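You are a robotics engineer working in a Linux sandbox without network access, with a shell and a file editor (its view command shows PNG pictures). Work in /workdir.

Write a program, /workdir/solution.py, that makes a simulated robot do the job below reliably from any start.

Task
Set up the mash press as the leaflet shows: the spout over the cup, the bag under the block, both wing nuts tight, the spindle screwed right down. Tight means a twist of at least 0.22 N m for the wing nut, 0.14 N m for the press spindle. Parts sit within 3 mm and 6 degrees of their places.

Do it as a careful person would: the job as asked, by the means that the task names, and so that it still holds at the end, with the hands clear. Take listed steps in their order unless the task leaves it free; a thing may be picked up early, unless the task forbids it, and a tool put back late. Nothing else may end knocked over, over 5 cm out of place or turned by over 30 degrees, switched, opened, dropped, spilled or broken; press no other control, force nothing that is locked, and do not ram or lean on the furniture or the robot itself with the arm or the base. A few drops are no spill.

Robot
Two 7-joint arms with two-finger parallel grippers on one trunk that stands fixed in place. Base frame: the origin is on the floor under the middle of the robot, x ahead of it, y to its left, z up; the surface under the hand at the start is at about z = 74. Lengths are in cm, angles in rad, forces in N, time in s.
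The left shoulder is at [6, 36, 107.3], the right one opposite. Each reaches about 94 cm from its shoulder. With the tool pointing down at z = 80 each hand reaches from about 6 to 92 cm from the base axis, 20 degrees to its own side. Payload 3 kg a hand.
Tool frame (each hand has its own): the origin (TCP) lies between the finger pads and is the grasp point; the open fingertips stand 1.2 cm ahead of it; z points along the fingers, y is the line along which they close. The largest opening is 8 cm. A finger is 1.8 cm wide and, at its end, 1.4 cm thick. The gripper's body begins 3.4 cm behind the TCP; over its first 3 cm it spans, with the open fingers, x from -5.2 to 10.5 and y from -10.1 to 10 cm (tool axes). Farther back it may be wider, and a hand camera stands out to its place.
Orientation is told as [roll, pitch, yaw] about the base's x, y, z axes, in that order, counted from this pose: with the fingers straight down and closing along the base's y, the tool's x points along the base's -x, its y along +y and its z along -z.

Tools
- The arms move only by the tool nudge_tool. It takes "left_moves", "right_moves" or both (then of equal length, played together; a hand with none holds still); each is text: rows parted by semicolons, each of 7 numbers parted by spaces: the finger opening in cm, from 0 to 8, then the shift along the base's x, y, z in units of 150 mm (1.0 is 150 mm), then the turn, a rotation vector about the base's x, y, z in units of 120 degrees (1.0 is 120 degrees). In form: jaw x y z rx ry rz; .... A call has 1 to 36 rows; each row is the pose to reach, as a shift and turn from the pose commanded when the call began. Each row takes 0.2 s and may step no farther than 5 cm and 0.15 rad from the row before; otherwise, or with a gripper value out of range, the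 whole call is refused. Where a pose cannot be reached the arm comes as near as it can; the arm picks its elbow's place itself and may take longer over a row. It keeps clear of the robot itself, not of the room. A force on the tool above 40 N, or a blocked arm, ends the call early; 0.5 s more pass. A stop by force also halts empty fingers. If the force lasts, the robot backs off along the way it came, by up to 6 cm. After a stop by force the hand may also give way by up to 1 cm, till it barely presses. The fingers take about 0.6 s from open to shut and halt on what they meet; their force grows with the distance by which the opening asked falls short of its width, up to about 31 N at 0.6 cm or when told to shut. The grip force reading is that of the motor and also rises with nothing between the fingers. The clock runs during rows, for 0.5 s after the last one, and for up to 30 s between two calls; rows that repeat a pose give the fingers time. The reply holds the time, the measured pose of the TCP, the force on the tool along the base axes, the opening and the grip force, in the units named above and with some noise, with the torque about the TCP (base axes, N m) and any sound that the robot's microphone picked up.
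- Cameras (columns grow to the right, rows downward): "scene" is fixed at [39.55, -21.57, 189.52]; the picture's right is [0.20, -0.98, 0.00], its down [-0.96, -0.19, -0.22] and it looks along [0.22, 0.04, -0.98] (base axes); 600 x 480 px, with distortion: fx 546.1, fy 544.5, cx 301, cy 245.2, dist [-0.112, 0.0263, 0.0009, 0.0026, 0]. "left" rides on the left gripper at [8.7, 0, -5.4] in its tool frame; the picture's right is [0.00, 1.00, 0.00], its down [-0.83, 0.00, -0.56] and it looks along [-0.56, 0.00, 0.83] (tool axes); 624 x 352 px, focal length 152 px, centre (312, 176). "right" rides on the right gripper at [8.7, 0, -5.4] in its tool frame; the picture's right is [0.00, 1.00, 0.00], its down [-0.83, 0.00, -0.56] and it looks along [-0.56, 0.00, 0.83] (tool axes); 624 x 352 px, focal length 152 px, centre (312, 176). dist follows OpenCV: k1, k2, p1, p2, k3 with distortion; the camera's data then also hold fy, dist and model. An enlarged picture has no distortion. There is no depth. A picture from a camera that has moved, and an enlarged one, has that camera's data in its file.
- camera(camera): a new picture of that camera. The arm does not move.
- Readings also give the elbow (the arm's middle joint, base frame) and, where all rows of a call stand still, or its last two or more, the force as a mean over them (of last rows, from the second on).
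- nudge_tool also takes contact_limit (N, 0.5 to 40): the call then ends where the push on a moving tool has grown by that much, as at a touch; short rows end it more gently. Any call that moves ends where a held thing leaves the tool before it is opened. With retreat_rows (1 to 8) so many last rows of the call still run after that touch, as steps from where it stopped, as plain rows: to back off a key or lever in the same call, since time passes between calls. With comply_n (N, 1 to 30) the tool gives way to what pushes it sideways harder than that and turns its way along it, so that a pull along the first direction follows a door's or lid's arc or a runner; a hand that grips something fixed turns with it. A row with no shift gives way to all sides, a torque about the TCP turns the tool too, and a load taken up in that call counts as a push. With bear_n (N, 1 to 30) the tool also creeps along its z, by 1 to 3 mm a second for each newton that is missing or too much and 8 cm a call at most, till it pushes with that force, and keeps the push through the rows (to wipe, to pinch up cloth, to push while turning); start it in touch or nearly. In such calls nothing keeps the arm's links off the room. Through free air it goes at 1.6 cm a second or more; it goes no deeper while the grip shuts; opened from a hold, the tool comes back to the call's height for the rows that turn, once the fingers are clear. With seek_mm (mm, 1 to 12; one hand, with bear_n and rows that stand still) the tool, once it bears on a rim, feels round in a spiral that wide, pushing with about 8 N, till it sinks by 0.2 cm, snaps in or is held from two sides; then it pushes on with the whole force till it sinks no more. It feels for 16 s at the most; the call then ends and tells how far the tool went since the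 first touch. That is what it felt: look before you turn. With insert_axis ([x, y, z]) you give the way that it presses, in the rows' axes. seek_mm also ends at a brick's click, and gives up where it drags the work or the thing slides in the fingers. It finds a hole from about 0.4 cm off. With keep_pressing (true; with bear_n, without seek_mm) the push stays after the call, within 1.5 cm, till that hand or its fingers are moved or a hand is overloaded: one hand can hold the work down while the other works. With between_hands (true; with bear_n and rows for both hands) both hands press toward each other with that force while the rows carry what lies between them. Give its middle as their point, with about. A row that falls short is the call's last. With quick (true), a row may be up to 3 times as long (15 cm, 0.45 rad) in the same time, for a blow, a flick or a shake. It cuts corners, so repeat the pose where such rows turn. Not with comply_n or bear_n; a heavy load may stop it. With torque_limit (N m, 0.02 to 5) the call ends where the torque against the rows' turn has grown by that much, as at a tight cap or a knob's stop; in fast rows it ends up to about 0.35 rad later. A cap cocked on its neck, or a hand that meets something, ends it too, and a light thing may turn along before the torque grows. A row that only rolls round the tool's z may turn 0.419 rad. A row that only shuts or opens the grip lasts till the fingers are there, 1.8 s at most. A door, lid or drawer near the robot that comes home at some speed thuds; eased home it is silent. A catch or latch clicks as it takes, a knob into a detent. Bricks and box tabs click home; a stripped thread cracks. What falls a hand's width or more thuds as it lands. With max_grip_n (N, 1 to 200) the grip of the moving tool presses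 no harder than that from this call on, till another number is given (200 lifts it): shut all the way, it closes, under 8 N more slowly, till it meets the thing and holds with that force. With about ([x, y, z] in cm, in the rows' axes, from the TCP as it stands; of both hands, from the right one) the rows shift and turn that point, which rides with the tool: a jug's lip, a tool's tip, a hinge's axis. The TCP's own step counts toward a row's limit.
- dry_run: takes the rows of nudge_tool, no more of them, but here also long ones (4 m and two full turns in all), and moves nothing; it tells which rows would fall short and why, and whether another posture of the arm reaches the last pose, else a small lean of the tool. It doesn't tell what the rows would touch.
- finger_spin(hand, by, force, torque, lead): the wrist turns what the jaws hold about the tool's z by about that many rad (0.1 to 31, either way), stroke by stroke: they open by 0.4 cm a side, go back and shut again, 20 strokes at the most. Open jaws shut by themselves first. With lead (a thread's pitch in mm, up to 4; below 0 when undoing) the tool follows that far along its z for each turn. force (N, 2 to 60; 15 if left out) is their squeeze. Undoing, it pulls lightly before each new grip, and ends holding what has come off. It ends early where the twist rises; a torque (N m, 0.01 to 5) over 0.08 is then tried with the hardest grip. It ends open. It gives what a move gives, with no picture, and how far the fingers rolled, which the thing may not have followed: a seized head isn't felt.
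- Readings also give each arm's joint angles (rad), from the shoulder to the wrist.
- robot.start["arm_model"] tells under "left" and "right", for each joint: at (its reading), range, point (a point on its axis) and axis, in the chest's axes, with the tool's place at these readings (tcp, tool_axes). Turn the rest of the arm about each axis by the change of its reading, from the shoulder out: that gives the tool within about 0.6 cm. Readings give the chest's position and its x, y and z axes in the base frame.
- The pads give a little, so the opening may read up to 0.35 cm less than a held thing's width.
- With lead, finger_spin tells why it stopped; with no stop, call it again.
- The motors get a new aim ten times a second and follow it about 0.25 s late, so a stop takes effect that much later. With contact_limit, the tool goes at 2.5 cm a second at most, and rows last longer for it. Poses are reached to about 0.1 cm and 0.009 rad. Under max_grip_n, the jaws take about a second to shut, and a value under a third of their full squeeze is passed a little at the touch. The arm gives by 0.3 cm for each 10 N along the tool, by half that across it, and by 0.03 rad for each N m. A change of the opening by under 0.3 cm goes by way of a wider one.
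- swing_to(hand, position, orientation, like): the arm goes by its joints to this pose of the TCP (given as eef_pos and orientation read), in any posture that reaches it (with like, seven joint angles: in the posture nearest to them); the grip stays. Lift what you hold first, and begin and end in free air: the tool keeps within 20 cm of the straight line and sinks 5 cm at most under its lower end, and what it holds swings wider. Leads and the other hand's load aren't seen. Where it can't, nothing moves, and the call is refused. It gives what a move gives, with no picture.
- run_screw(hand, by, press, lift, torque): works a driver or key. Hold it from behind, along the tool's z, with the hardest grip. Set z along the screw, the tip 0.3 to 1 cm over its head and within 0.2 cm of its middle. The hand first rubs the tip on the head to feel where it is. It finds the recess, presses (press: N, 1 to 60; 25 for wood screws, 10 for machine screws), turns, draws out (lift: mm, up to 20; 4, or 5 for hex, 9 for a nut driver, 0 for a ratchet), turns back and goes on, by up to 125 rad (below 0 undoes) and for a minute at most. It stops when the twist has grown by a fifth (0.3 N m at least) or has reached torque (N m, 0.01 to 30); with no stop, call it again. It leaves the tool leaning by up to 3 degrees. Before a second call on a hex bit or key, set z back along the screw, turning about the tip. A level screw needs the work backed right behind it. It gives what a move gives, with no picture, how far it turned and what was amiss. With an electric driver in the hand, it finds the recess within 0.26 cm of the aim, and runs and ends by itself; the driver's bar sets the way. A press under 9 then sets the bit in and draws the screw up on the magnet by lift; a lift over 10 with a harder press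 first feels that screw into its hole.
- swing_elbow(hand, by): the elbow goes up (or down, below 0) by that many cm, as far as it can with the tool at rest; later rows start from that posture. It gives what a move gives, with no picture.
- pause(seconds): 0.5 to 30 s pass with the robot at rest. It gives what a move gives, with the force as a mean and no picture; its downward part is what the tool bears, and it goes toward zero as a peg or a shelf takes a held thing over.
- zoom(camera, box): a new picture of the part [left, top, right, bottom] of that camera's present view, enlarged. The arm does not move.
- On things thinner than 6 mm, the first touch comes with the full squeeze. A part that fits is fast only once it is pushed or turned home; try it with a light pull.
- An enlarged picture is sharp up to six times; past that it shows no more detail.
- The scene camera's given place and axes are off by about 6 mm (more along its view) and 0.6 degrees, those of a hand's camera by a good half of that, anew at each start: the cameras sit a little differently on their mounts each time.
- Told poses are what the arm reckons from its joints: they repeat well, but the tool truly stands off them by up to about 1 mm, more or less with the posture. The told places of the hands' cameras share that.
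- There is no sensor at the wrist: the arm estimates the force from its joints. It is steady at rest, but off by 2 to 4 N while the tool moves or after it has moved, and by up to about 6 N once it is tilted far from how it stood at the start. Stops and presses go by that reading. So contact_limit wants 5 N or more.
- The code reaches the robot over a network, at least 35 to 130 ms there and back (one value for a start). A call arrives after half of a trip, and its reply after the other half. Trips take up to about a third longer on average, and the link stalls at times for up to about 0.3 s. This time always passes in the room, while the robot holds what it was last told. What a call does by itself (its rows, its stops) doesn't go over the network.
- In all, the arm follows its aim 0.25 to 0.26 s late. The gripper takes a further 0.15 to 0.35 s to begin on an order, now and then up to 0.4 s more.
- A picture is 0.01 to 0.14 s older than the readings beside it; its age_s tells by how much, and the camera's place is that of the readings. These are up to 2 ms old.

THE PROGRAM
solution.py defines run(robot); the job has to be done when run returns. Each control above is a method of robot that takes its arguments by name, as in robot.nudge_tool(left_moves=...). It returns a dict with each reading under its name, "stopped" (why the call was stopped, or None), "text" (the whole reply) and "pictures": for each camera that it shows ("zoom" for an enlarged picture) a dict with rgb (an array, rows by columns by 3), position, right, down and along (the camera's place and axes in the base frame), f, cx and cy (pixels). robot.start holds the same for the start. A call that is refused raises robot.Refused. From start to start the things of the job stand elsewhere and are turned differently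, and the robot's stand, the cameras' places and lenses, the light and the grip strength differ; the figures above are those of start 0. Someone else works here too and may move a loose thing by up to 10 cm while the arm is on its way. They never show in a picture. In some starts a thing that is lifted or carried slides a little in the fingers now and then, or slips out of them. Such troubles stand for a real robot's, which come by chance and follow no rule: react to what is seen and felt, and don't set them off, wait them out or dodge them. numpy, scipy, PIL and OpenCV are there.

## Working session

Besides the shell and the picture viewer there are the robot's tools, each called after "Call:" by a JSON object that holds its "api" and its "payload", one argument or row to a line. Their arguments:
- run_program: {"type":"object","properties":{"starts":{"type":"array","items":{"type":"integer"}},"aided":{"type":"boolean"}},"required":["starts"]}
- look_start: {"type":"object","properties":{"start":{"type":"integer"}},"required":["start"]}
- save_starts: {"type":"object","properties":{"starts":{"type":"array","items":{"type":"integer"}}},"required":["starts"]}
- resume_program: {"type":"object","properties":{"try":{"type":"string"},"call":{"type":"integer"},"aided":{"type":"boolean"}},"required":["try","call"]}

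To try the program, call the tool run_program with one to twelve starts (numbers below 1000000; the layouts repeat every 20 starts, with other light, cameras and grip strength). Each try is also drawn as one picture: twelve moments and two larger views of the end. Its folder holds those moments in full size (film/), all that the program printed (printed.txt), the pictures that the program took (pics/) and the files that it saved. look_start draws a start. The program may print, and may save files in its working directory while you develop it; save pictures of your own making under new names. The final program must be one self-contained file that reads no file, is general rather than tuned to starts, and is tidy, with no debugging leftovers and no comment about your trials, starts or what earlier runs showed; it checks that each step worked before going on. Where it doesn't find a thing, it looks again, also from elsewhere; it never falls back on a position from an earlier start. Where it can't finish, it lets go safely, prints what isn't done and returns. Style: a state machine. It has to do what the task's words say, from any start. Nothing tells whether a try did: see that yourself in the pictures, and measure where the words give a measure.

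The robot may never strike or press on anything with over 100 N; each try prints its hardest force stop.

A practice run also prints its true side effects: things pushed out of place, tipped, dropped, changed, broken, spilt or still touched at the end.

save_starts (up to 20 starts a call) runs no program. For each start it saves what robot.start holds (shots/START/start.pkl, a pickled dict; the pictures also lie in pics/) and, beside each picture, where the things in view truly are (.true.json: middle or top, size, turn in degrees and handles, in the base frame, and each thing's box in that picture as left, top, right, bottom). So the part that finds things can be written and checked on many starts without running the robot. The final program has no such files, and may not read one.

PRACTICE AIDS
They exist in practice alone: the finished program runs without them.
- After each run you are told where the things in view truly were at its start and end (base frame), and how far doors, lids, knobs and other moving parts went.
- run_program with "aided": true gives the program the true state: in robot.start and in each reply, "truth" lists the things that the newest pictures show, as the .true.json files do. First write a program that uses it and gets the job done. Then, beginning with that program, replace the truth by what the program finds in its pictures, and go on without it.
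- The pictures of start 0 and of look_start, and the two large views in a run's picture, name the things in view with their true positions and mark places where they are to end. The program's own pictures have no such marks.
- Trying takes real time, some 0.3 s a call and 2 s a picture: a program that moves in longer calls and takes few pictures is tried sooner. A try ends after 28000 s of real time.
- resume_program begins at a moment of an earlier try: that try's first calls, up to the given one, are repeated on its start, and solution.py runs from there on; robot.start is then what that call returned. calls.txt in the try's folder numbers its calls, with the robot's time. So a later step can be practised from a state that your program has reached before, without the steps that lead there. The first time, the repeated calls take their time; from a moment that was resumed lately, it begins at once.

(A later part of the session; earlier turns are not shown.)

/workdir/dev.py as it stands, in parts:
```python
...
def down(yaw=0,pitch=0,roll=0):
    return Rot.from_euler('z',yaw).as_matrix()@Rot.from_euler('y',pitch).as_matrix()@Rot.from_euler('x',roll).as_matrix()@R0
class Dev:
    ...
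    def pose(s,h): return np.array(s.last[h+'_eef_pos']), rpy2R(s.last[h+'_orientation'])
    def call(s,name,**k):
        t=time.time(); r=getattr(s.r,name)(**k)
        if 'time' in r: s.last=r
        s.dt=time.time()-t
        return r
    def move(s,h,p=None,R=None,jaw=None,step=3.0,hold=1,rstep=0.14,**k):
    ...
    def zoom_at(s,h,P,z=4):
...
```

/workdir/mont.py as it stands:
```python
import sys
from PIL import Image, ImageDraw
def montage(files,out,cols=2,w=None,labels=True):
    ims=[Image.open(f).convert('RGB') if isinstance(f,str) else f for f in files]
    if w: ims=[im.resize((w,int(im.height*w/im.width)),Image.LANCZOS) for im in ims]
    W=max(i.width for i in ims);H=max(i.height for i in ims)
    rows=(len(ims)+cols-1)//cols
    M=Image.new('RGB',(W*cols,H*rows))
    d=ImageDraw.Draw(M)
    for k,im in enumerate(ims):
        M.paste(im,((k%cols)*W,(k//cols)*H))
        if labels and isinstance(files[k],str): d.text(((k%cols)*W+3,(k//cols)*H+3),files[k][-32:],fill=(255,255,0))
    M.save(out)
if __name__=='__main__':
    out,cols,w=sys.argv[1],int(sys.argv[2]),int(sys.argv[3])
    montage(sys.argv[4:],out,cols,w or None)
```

Call:
{"api": "run_program", "payload": {
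  "starts": [0],
  "aided": true
}}

```text
start 0: the program ran to its end; ended at 16 s after 13 calls; force stops 0; side effects: none; picture: runs/005_start0/film.png
truly, at the start (base frame, cm): drip cup middle [55.3, -14.2, 75.8], turned -124.0 degrees; drip pan middle [48.5, 3.6, 75.0], turned -102.0 degrees; perforated barrel middle [73.6, 9.4, 77.3], turned -120.0 degrees; cassava mash bag middle [86.4, 17.8, 76.6], turned -116.0 degrees; pressing block middle [80.3, -33.4, 75.8], turned -52.0 degrees; cross beam middle [56.5, -31.0, 75.4], turned -66.0 degrees; wing nut middle [69.5, -30.9, 75.2], turned -88.0 degrees; wing nut middle [64.6, -44.7, 75.2], turned 72.0 degrees; press spindle middle [92.8, -42.0, 75.5], turned 46.0 degrees
truly, at the end (base frame, cm): drip cup middle [55.3, -14.2, 75.8], turned -124.0 degrees; drip pan middle [48.5, 3.6, 75.0], turned -102.0 degrees; perforated barrel middle [73.6, 9.4, 77.3], turned -120.0 degrees; cassava mash bag middle [86.4, 17.8, 76.6], turned -116.0 degrees; pressing block middle [80.3, -33.4, 75.8], turned -52.0 degrees; cross beam middle [56.5, -31.0, 75.4], turned -66.0 degrees; wing nut middle [69.5, -30.9, 75.2], turned -88.0 degrees; wing nut middle [64.6, -44.7, 75.2], turned 72.0 degrees; press spindle middle [92.8, -42.0, 75.5], turned 46.0 degrees; spindle holder middle [78.1, -43.5, 75.8], turned -90.0 degrees; new millstone middle [64.6, -57.5, 76.5], turned -80.0 degrees; cracked millstone middle [79.1, -57.5, 76.5], turned -90.0 degrees; leaflet middle [99.4, -14.0, 87.3], turned -90.0 degrees
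 'drip pan', 'centre': [48.5, 3.6, 75.0], 'size': [11.0, 14.4, 2.0], 'yaw': -102.0, 'tilt': 0, 'foot_top_z': [74.0, 76.0]}, {'name': 'perforated barrel', 'centre': [73.6, 9.4, 77.3], 'size': [7.0, 7.0, 6.6], 'yaw': -120.0, 'tilt': 0, 'foot_top_z': [74.0, 80.6]}, {'name': 'cassava mash bag', 'centre': [86.4, 17.8, 76.6], 'size': [5.8, 5.8, 5.2], 'yaw': -116.0, 'tilt': 0, 'foot_top_z': [74.0, 79.2]}, {'name': 'pressing block', 'centre': [80.3, -33.4, 75.8], 'size': [6.2, 6.2, 3.6], 'yaw': -52.0, 'tilt': 0, 'foot_top_z': [74.0, 77.6]}, {'name': 'cross beam', 'centre': [56.5, -31.0, 75.4], 'size': [19.6, 3.6, 2.8], 'yaw': -66.0, 'tilt': 0, 'foot_top_z': [74.0, 76.8]}, {'name': 'wing nut', 'centre': [69.5, -30.9, 75.2], 'size': [4.2, 1.9, 2.4], 'yaw': -88.0, 'tilt': 0, 'foot_top_z': [74.0, 76.4]}, {'name': 'wing nut', 'centre': [64.6, -44.7, 75.2], 'size': [4.2, 1.9, 2.4], 'yaw': 72.0, 'tilt': 0, 'foot_top_z': [74.0, 76.4]}, {'name': 'press spindle', 'centre': [92.8, -42.0, 75.5], 'size': [4.9, 4.2, 10.0], 'yaw': 46.0, 'tilt': 80, 'foot_top_z': [72.5, 78.5]}, {'name': 'leaflet', 'centre': [99.4, -14.0, 87.3], 'size': [42.0, 19.3, 26.5], 'yaw': -90.0, 'tilt': 0, 'foot_top_z': [74.0, 100.5]}, {'name': 'spindle holder', 'centre': [78.1, -43.5, 75.8], 'size': [7.0, 7.0, 3.6], 'yaw': -90.0, 'tilt': 0, 'foot_top_z': [74.0, 77.6]}]
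(array([ 53.24, -14.04, 109.38]), array([[ 0.        ,  1.        ,  0.        ],
       [ 0.82609829,  0.        ,  0.56352605],
       [ 0.56352605,  0.        , -0.82609829]]))
zoom (352, 624, 3) 456.4 rt=0.9
right t=7.6 rt=1.8 p=[ 73.   -13.05  99.97] err=[ 0.   -0.05 -0.03] rerr=[0. 0. 0.] F=[0.3, 0.1, -1.6] T=[0.01, 0.02, 0.02] w=8.0 g=0.0 stop=None pics=[]
zoom (352, 624, 3) 304.3 rt=1.0
right t=10.6 rt=2.7 p=[ 58.01 -13.93  86.12] err=[0.01 0.07 0.12] rerr=[ 0.002 -0.001 -0.001] F=[2.0, -1.4, -1.3] T=[0.11, 0.13, 0.21] w=8.0 g=0.1 stop=None pics=[]
zoom (352, 624, 3) 304.3 rt=0.9
zoom (352, 624, 3) 907.7 rt=0.6
right t=13.2 rt=3.0 p=[ 57.94 -14.01  99.95] err=[-0.06 -0.01 -0.05] rerr=[0.002 0.005 0.005] F=[0.1, -0.5, -0.2] T=[0.04, 0.16, 0.01] w=8.0 g=0.1 stop=None pics=[]
right t=15.8 rt=2.6 p=[ 64.08 -28.06  97.91] err=[ 0.08 -0.06 -0.09] rerr=[ 0.002 -0.001 -0.003] F=[0.1, 1.0, -1.0] T=[-0.16, 0.06, 0.08] w=8.0 g=0.1 stop=None pics=[]
zoom (352, 624, 3) 304.3 rt=1.0
right hand would fall short: row 2, 3 (row 2: the arm is stretched; short by 23.6 cm and 0.0 rad; another posture of the arm reaches the last pose) 1.703474521636963
```

```bash
cd /workdir; cut -c1-700 runs/005_start0/printed.txt | head -8;  python3 mont.py tmp/a.png 2 936 $(ls runs/005_start0/pics/*.png | grep -v /000)
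```

```text
left t=2.6 rt=2.9 p=[ 45.    29.98 110.01] err=[ 0.   -0.02  0.01] rerr=[0.    0.    0.002] F=[0.8, -0.9, 0.1] T=[0.04, 0.38, 0.01] w=8.0 g=0.1 stop=None pics=[]
right t=5.8 rt=3.3 p=[ 61.94 -14.04 103.98] err=[-0.06 -0.04 -0.02] rerr=[0. 0. 0.] F=[0.9, 0.6, -0.9] T=[-0.1, -0.08, 0.08] w=8.0 g=0.0 stop=None pics=[]
1.956040382385254 dict_keys(['stopped', 'text', 'taken', 'truth', 'pictures']) taken
{'position': array([ 53.26, -14.07, 109.27]), 'right': array([2.e-03, 1.e+00, 7.e-04]), 'down': array([ 0.8259, -0.002 ,  0.5637]), 'along': array([ 5.637e-01, -5.000e-04, -8.259e-01]), 'f': 152.1, 'cx': 312.0, 'cy': 176.0, 'age_s': 0.079}
[{'name': 'drip cup', 'centre': [55.3, -14.2, 75.8], 'size': [4.8, 4.7, 3.6], 'yaw': -124.0, 'tilt': 0, 'foot_top_z': [74.0, 77.6]}, {'name': 'drip pan', 'centre': [48.5, 3.6, 75.0], 'size': [11.0, 14.4, 2.0], 'yaw': -102.0, 'tilt': 0, 'foot_top_z': [74.0, 76.0]}, {'name': 'perforated barrel', 'centre': [73.6, 9.4, 77.3], 'size': [7.0, 7.0, 6.6], 'yaw': -120.0, 'tilt': 0, 'foot_top_z': [74.0, 80.6]}, {'name': 'cassava mash bag', 'centre': [86.4, 17.8, 76.6], 'size': [5.8, 5.8, 5.2], 'yaw': -116.0, 'tilt': 0, 'foot_top_z': [74.0, 79.2]}, {'name': 'pressing block', 'centre': [80.3, -33.4, 75.8], 'size': [6.2, 6.2, 3.6], 'yaw': -52.0, 'tilt': 0, 'foot_top_z': [74.0, 77.6]}, {'name': 'cross beam
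(array([ 53.24, -14.04, 109.38]), array([[ 0.        ,  1.        ,  0.        ],
       [ 0.82609829,  0.        ,  0.56352605],
       [ 0.56352605,  0.        , -0.82609829]]))
```

View /workdir/tmp/a.png

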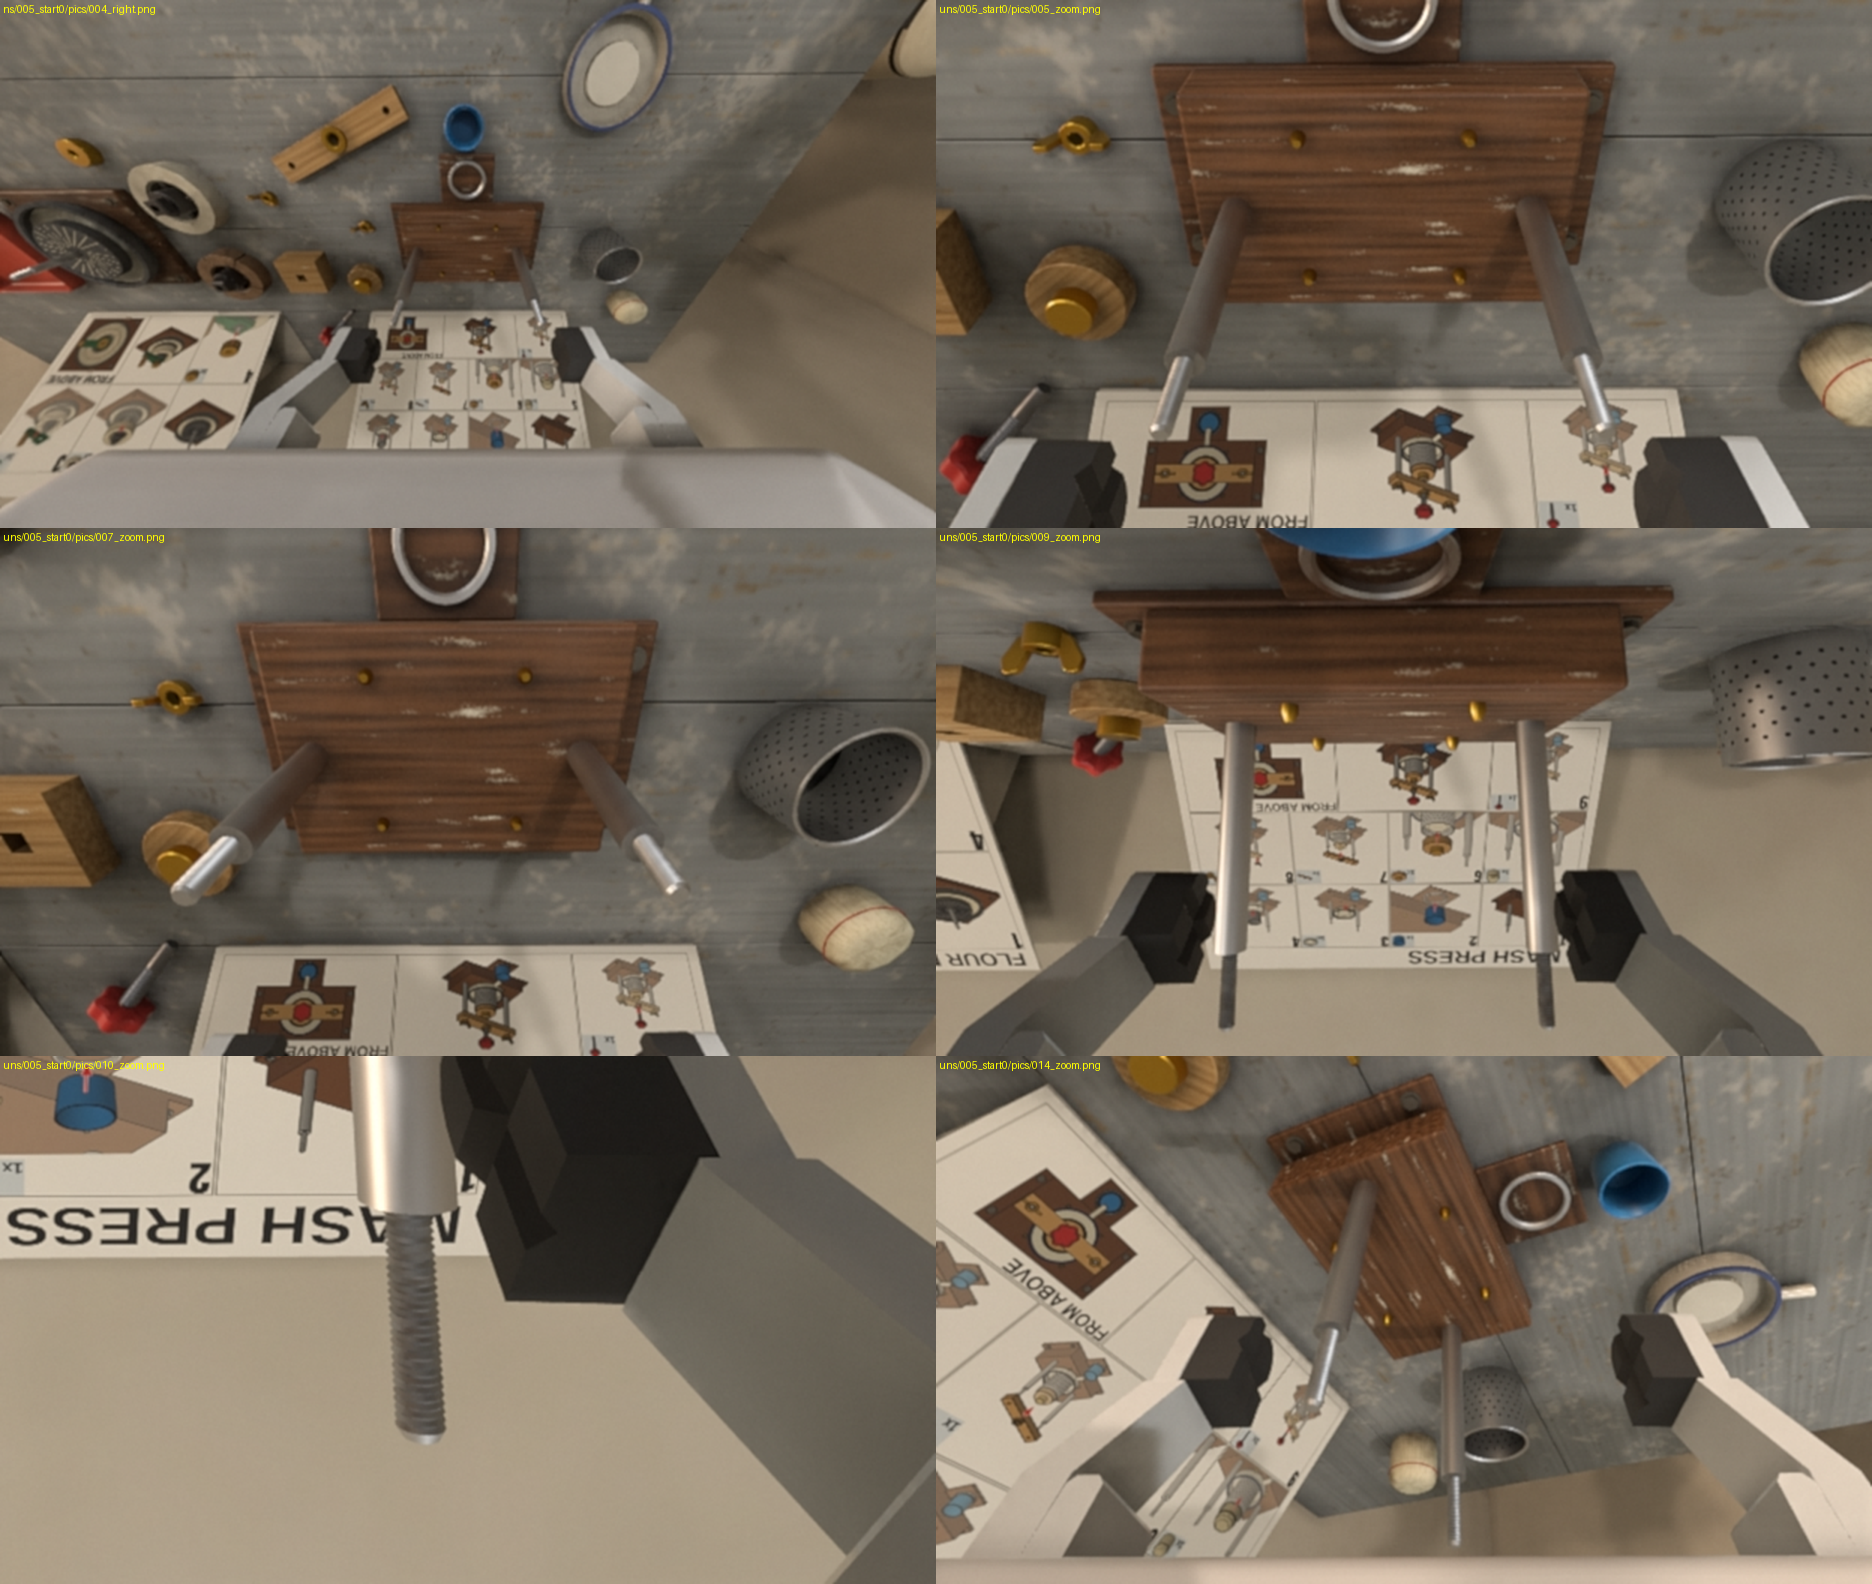

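```bash
cd /workdir; cat > geo.py <<'EOF'
import numpy as np, json, cv2
def load(path):
    j=json.load(open(path.replace('.png','.json')))
    j['rgb']=cv2.imread(path)[:,:,::-1].copy()
    j['M']=np.array([j['right'],j['down'],j['along']]); j['c']=np.array(j['position'])
    return j
def ray(j,u,v):
    d=np.array([(u-j['cx'])/j['f'],(v-j['cy'])/j['f'],1])@j['M']; return d/np.linalg.norm(d)
def tri(obs):
    A=np.zeros((3,3));b=np.zeros(3)
    for j,u,v in obs:
        d=ray(j,u,v);P=np.eye(3)-np.outer(d,d);A+=P;b+=P@j['c']
    return np.linalg.solve(A,b)
EOF
python3 - <<'EOF'
import sys; sys.path.insert(0,'/workdir')
from geo import *
P='/workdir/runs/005_start0/pics/'
a,b,c,e=[load(P+n+'_zoom.png') for n in ('005','007','009','014')]
k=1/1.5
def o(j,x,y,ox,oy): return (j,(x-ox)*k,(y-oy)*k)
print('tipR',tri([o(a,1157,432,936,0),o(b,183,895,0,528),o(c,1227,1027,936,528)]))
print('tipL',tri([o(a,1607,428,936,0),o(b,678,885,0,528),o(c,1547,1026,936,528)]))
print('peg',tri([o(a,1298,143,936,0),o(b,365,679,0,528),o(c,1290,722,936,528)]))
print('peg',tri([o(a,1469,143,936,0),o(b,526,679,0,528),o(c,1478,721,936,528)]))
print('peg',tri([o(a,1309,281,936,0),o(b,382,827,0,528),o(c,1318,750,936,528)]))
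print('peg',tri([o(a,1461,280,936,0),o(b,517,827,0,528),o(c,1453,748,936,528)]))
EOF
```

```text
tipR [ 72.04239899 -21.95446012  93.21703983]
tipL [71.85402806 -6.46044063 93.10565384]
peg [ 67.82873335 -18.35060016  79.09663833]
peg [ 67.84842908 -10.04101507  79.07460731]
peg [ 76.18329379 -18.38878826  79.03181975]
peg [76.23856492 -9.97347237 78.91952899]
```

```bash
cd /workdir; cat >> dev.py <<'EOF'
    def shot(s,h,P=None,z=1,name=None):
        if z==1: pic=s.call('camera',camera=h)['pictures'][h]
        elif P is None:
            W,H=312/z,176/z
            pic=s.call('zoom',camera=h,box=[int(312-W),int(176-H)-20,int(312+W),int(176+H)-20])['pictures']['zoom']
        else: pic=s.zoom_at(h,P,z)
        p,R=s.pose(h)
        s.log.append(dict(pic,hand=h,tcp=p,R=R,name=name,q=s.last[h+'_joint angles'],width=s.last[h+'_gripper_width']))
        pickle.dump(s.log,open('log.pkl','wb'))
        return pic
    def view(s,h,P,R,dist,z=4,name=None,off=0.0):
        a=np.radians(34.3)+off
        al=R@[-np.sin(a),0,np.cos(a)]
        tcp=np.array(P)-dist*al-R@np.array([8.7,0,-5.4])
        s.move(h,tcp,R,step=4.5)
        return s.shot(h,P,z,name)
EOF
cat > solution.py <<'EOF'
import sys; sys.path.insert(0,'/workdir')
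from dev import *
import os
def run(robot):
    d=Dev(robot)
    d.move('right',[40,-50,112],down(0))
    for yaw,pitch,roll,dist in [(0,0.6,0,32),(0,0,0,36),(-1.4,0.3,0,34),(-2.5,0.3,0,34),(-1.4,0.3,0.4,34),(0,0.3,-0.4,34),(1.2,0.3,0,34)]:
        d.view('left',[52,12,74],down(yaw,pitch,roll),dist,z=2,name='cal',off=0.1)
    d.view('left',[49.5,4,75],down(0,0.6),20,z=2.5,name='pan')
    d.view('left',[49.5,4,75],down(0,0),20,z=2.5,name='pan')
    d.view('left',[49.5,4,75],down(-1.57,-0.4),24,z=2.5,name='pan')
    d.move('left',[55,12,100],down(0))
    d.view('left',[73.6,9.4,78],down(0,-0.4),22,z=4,name='barrel')
    d.move('left',[70,16,100],down(-0.5))
    d.view('left',[73.6,9.4,78],down(-0.5,0.6),28,z=5,name='barrel')
    d.view('left',[86.4,17.8,77],down(-0.5,0.3),26,z=6,name='bag')
    d.view('left',[86.4,17.8,77],down(0,-0.45),22,z=5,name='bag')
    d.move('left',[60,14,104],down(0))
    d.view('left',[72,-14.2,84],down(-1.0,0.3),30,z=3,name='press')
    d.view('left',[72,-14.2,84],down(0,0.3),30,z=3,name='press')
    d.move('left',[50,-10,104],down(0))
    d.view('left',[57,-14.2,76],down(0,-0.2),20,z=3,name='cup')
    d.move('left',[50,-10,104],down(0))
    d.move('left',[40,35,112],down(0))
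    for yaw,pitch,roll,dist in [(0,0.6,0,32),(0,0,0,36),(1.4,0.3,0,34),(2.5,0.3,0,34),(1.4,0.3,-0.4,34),(0,0.3,0.4,34),(-1.2,0.3,0,34)]:
        d.view('right',[50,-38,74],down(yaw,pitch,roll),dist,z=2,name='cal',off=0.1)
    d.view('right',[56.5,-31,76],down(0.4,0.6),22,z=2,name='beam')
    d.view('right',[56.5,-31,76],down(0.4,-0.4),22,z=2,name='beam')
    d.view('right',[64.6,-44.7,75],down(0,0.6),17,z=6,name='nut')
    d.view('right',[64.6,-44.7,75],down(-0.3,-0.5),19,z=6,name='nut')
    d.move('right',[60,-40,100],down(0))
    d.view('right',[80.3,-33.4,76],down(0.5,0.6),28,z=6,name='block')
    d.view('right',[80.3,-33.4,76],down(0.5,-0.4),24,z=6,name='block')
    d.move('right',[70,-40,100],down(0))
    d.view('right',[92.8,-42,76],down(0.3,0.0),26,z=4,name='spindle')
    d.view('right',[92.8,-42,76],down(-0.7,-0.1),26,z=4,name='spindle')
    d.move('right',[70,-40,104],down(0))
    d.view('right',[72,-14.2,84],down(1.0,0.3),30,z=3,name='press')
    d.view('right',[72,-14.2,84],down(0,0.6),28,z=3,name='press')
    d.view('right',[62,-14.2,75],down(0,0.4),30,z=5,name='press')
    d.move('right',[55,-14,104],down(0))
    d.view('right',[70,-14.2,84],down(0,-0.6),28,z=2,name='press')
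EOF
```

```text
(no output)
```

Call:
{"api": "run_program", "payload": {
  "starts": [0],
  "aided": true
}}

```text
start 0: the program ran to its end; ended at 114 s after 83 calls; force stops 0; side effects: none; picture: runs/006_start0/film.png
truly, at the start (base frame, cm): drip cup middle [55.3, -14.2, 75.8], turned -124.0 degrees; drip pan middle [48.5, 3.6, 75.0], turned -102.0 degrees; perforated barrel middle [73.6, 9.4, 77.3], turned -120.0 degrees; cassava mash bag middle [86.4, 17.8, 76.6], turned -116.0 degrees; pressing block middle [80.3, -33.4, 75.8], turned -52.0 degrees; cross beam middle [56.5, -31.0, 75.4], turned -66.0 degrees; wing nut middle [69.5, -30.9, 75.2], turned -88.0 degrees; wing nut middle [64.6, -44.7, 75.2], turned 72.0 degrees; press spindle middle [92.8, -42.0, 75.5], turned 46.0 degrees
truly, at the end (base frame, cm): drip cup middle [55.3, -14.2, 75.8], turned -124.0 degrees; drip pan middle [48.5, 3.6, 75.0], turned -102.0 degrees; perforated barrel middle [73.6, 9.4, 77.3], turned -120.0 degrees; cassava mash bag middle [86.4, 17.8, 76.6], turned -116.0 degrees; pressing block middle [80.3, -33.4, 75.8], turned -52.0 degrees; cross beam middle [56.5, -31.0, 75.4], turned -66.0 degrees; wing nut middle [69.5, -30.9, 75.2], turned -88.0 degrees; wing nut middle [64.6, -44.7, 75.2], turned 72.0 degrees; press spindle middle [92.8, -42.0, 75.5], turned 46.0 degrees; spindle holder middle [78.1, -43.5, 75.8], turned -90.0 degrees
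352, 624, 3) 912.9 rt=1.2
right t=87.8 rt=3.4 p=[ 58.18 -42.71  83.12] err=[-0.02  0.01  0.05] rerr=[ 0.001 -0.001 -0.001] F=[0.6, 0.4, -0.2] T=[0.15, 0.1, -0.03] w=8.0 g=0.1 stop=None pics=[]
zoom (352, 624, 3) 907.7 rt=2.0
right t=89.9 rt=2.0 p=[ 59.97 -39.98  99.97] err=[-0.03  0.02 -0.03] rerr=[ 0.002  0.003 -0.002] F=[1.0, -0.1, -0.6] T=[0.1, 0.16, -0.15] w=8.0 g=0.1 stop=None pics=[]
right t=92.1 rt=3.2 p=[ 77.1  -33.84  96.16] err=[-6.86 -2.44  1.53] rerr=[ 0.043 -0.169 -0.132] F=[-0.1, 3.2, 0.8] T=[-0.38, 0.05, 0.09] w=8.0 g=0.0 stop=None pics=[]
zoom (352, 624, 3) 912.9 rt=1.0
right t=94.6 rt=3.3 p=[ 71.45 -38.29  87.36] err=[-0.02 -0.07 -0.05] rerr=[ 0.003  0.004 -0.006] F=[0.8, -1.4, 0.2] T=[0.02, 0.19, 0.08] w=8.0 g=0.0 stop=None pics=[]
zoom (352, 624, 3) 912.9 rt=1.7
right t=96.5 rt=2.6 p=[ 69.92 -40.   100.01] err=[-0.08  0.    0.01] rerr=[-0.002 -0.     0.003] F=[-0.2, 0.6, 0.3] T=[-0.13, 0.07, 0.02] w=8.0 g=0.1 stop=None pics=[]
right t=98.5 rt=2.4 p=[ 86.13 -43.52  92.43] err=[-0.98  0.24  0.35] rerr=[ 0.002 -0.001 -0.017] F=[-0.6, -0.5, -1.0] T=[0.05, 0.02, 0.02] w=8.0 g=0.1 stop=None pics=[]
zoom (352, 624, 3) 608.6 rt=1.1
right t=101.1 rt=3.2 p=[ 87.11 -37.14  91.45] err=[0.07 0.01 0.05] rerr=[-0.    -0.004  0.002] F=[-1.2, 0.3, -0.1] T=[-0.12, -0.04, 0.05] w=8.0 g=0.0 stop=None pics=[]
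zoom (352, 624, 3) 608.6 rt=1.8
right t=103.6 rt=2.9 p=[ 69.98 -40.04 103.99] err=[-0.02 -0.04 -0.01] rerr=[-0.003  0.001  0.   ] F=[0.3, 0.9, -0.3] T=[-0.02, 0.18, -0.02] w=8.0 g=0.1 stop=None pics=[]
right t=106.1 rt=2.8 p=[ 70.86 -15.93 104.94] err=[ 0.    0.05 -0.  ] rerr=[-0.002  0.004  0.001] F=[-0.3, 1.4, -0.3] T=[-0.2, 0.06, 0.05] w=8.0 g=0.0 stop=None pics=[]
zoom (352, 624, 3) 456.4 rt=1.1
right t=107.7 rt=2.0 p=[ 72.54 -15.38 104.05] err=[-3.63 -1.18  1.42] rerr=[ 0.098 -0.18   0.652] F=[0.7, 1.2, -2.0] T=[-0.18, 0.16, 0.06] w=8.0 g=0.1 stop=None pics=[]
zoom (352, 624, 3) 453.9 rt=1.7
right t=109.9 rt=2.7 p=[ 61.97 -14.2   96.09] err=[-0.02  0.    0.04] rerr=[-0.004  0.004 -0.   ] F=[0.1, 0.9, 0.6] T=[0.1, 0.02, 0.01] w=8.0 g=0.0 stop=None pics=[]
zoom (352, 624, 3) 759.5 rt=1.2
right t=111.6 rt=1.8 p=[ 54.93 -14.03 104.  ] err=[-0.07 -0.03  0.  ] rerr=[ 0.    -0.004  0.002] F=[-0.4, 0.5, -0.2] T=[-0.14, 0.09, -0.05] w=8.0 g=0.0 stop=None pics=[]
right t=113.5 rt=2.3 p=[ 54.28 -14.17  94.69] err=[0.13 0.03 0.05] rerr=[-0.002 -0.    -0.001] F=[-0.2, -0.8, -0.1] T=[0.1, 0.09, 0.04] w=8.0 g=0.0 stop=None pics=[]
zoom (352, 624, 3) 304.3 rt=1.8
```

```bash
cd /workdir; python3 - <<'EOF'
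import pickle,sys
sys.path.insert(0,'.')
from mont import *
L=pickle.load(open('runs/006_start0/log.pkl','rb'))
print([(i,l['hand'][0],l['name']) for i,l in enumerate(L)])
ims=[Image.fromarray(l['rgb']) for l in L]
for i,im in enumerate(ims): ImageDraw.Draw(im).text((3,3),str(i),fill=(255,255,0))
montage([im for im,l in zip(ims,L) if l['name']!='cal' and l['hand']=='left'],'tmp/a.png',3)
montage([im for im,l in zip(ims,L) if l['name']!='cal' and l['hand']=='right'],'tmp/b.png',3)
montage([im for im,l in zip(ims,L) if l['name']=='cal'],'tmp/c.png',4,400)
EOF
```

```text
[(0, 'l', 'cal'), (1, 'l', 'cal'), (2, 'l', 'cal'), (3, 'l', 'cal'), (4, 'l', 'cal'), (5, 'l', 'cal'), (6, 'l', 'cal'), (7, 'l', 'pan'), (8, 'l', 'pan'), (9, 'l', 'pan'), (10, 'l', 'barrel'), (11, 'l', 'barrel'), (12, 'l', 'bag'), (13, 'l', 'bag'), (14, 'l', 'press'), (15, 'l', 'press'), (16, 'l', 'cup'), (17, 'r', 'cal'), (18, 'r', 'cal'), (19, 'r', 'cal'), (20, 'r', 'cal'), (21, 'r', 'cal'), (22, 'r', 'cal'), (23, 'r', 'cal'), (24, 'r', 'beam'), (25, 'r', 'beam'), (26, 'r', 'nut'), (27, 'r', 'nut'), (28, 'r', 'block'), (29, 'r', 'block'), (30, 'r', 'spindle'), (31, 'r', 'spindle'), (32, 'r', 'press'), (33, 'r', 'press'), (34, 'r', 'press'), (35, 'r', 'press')]
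```

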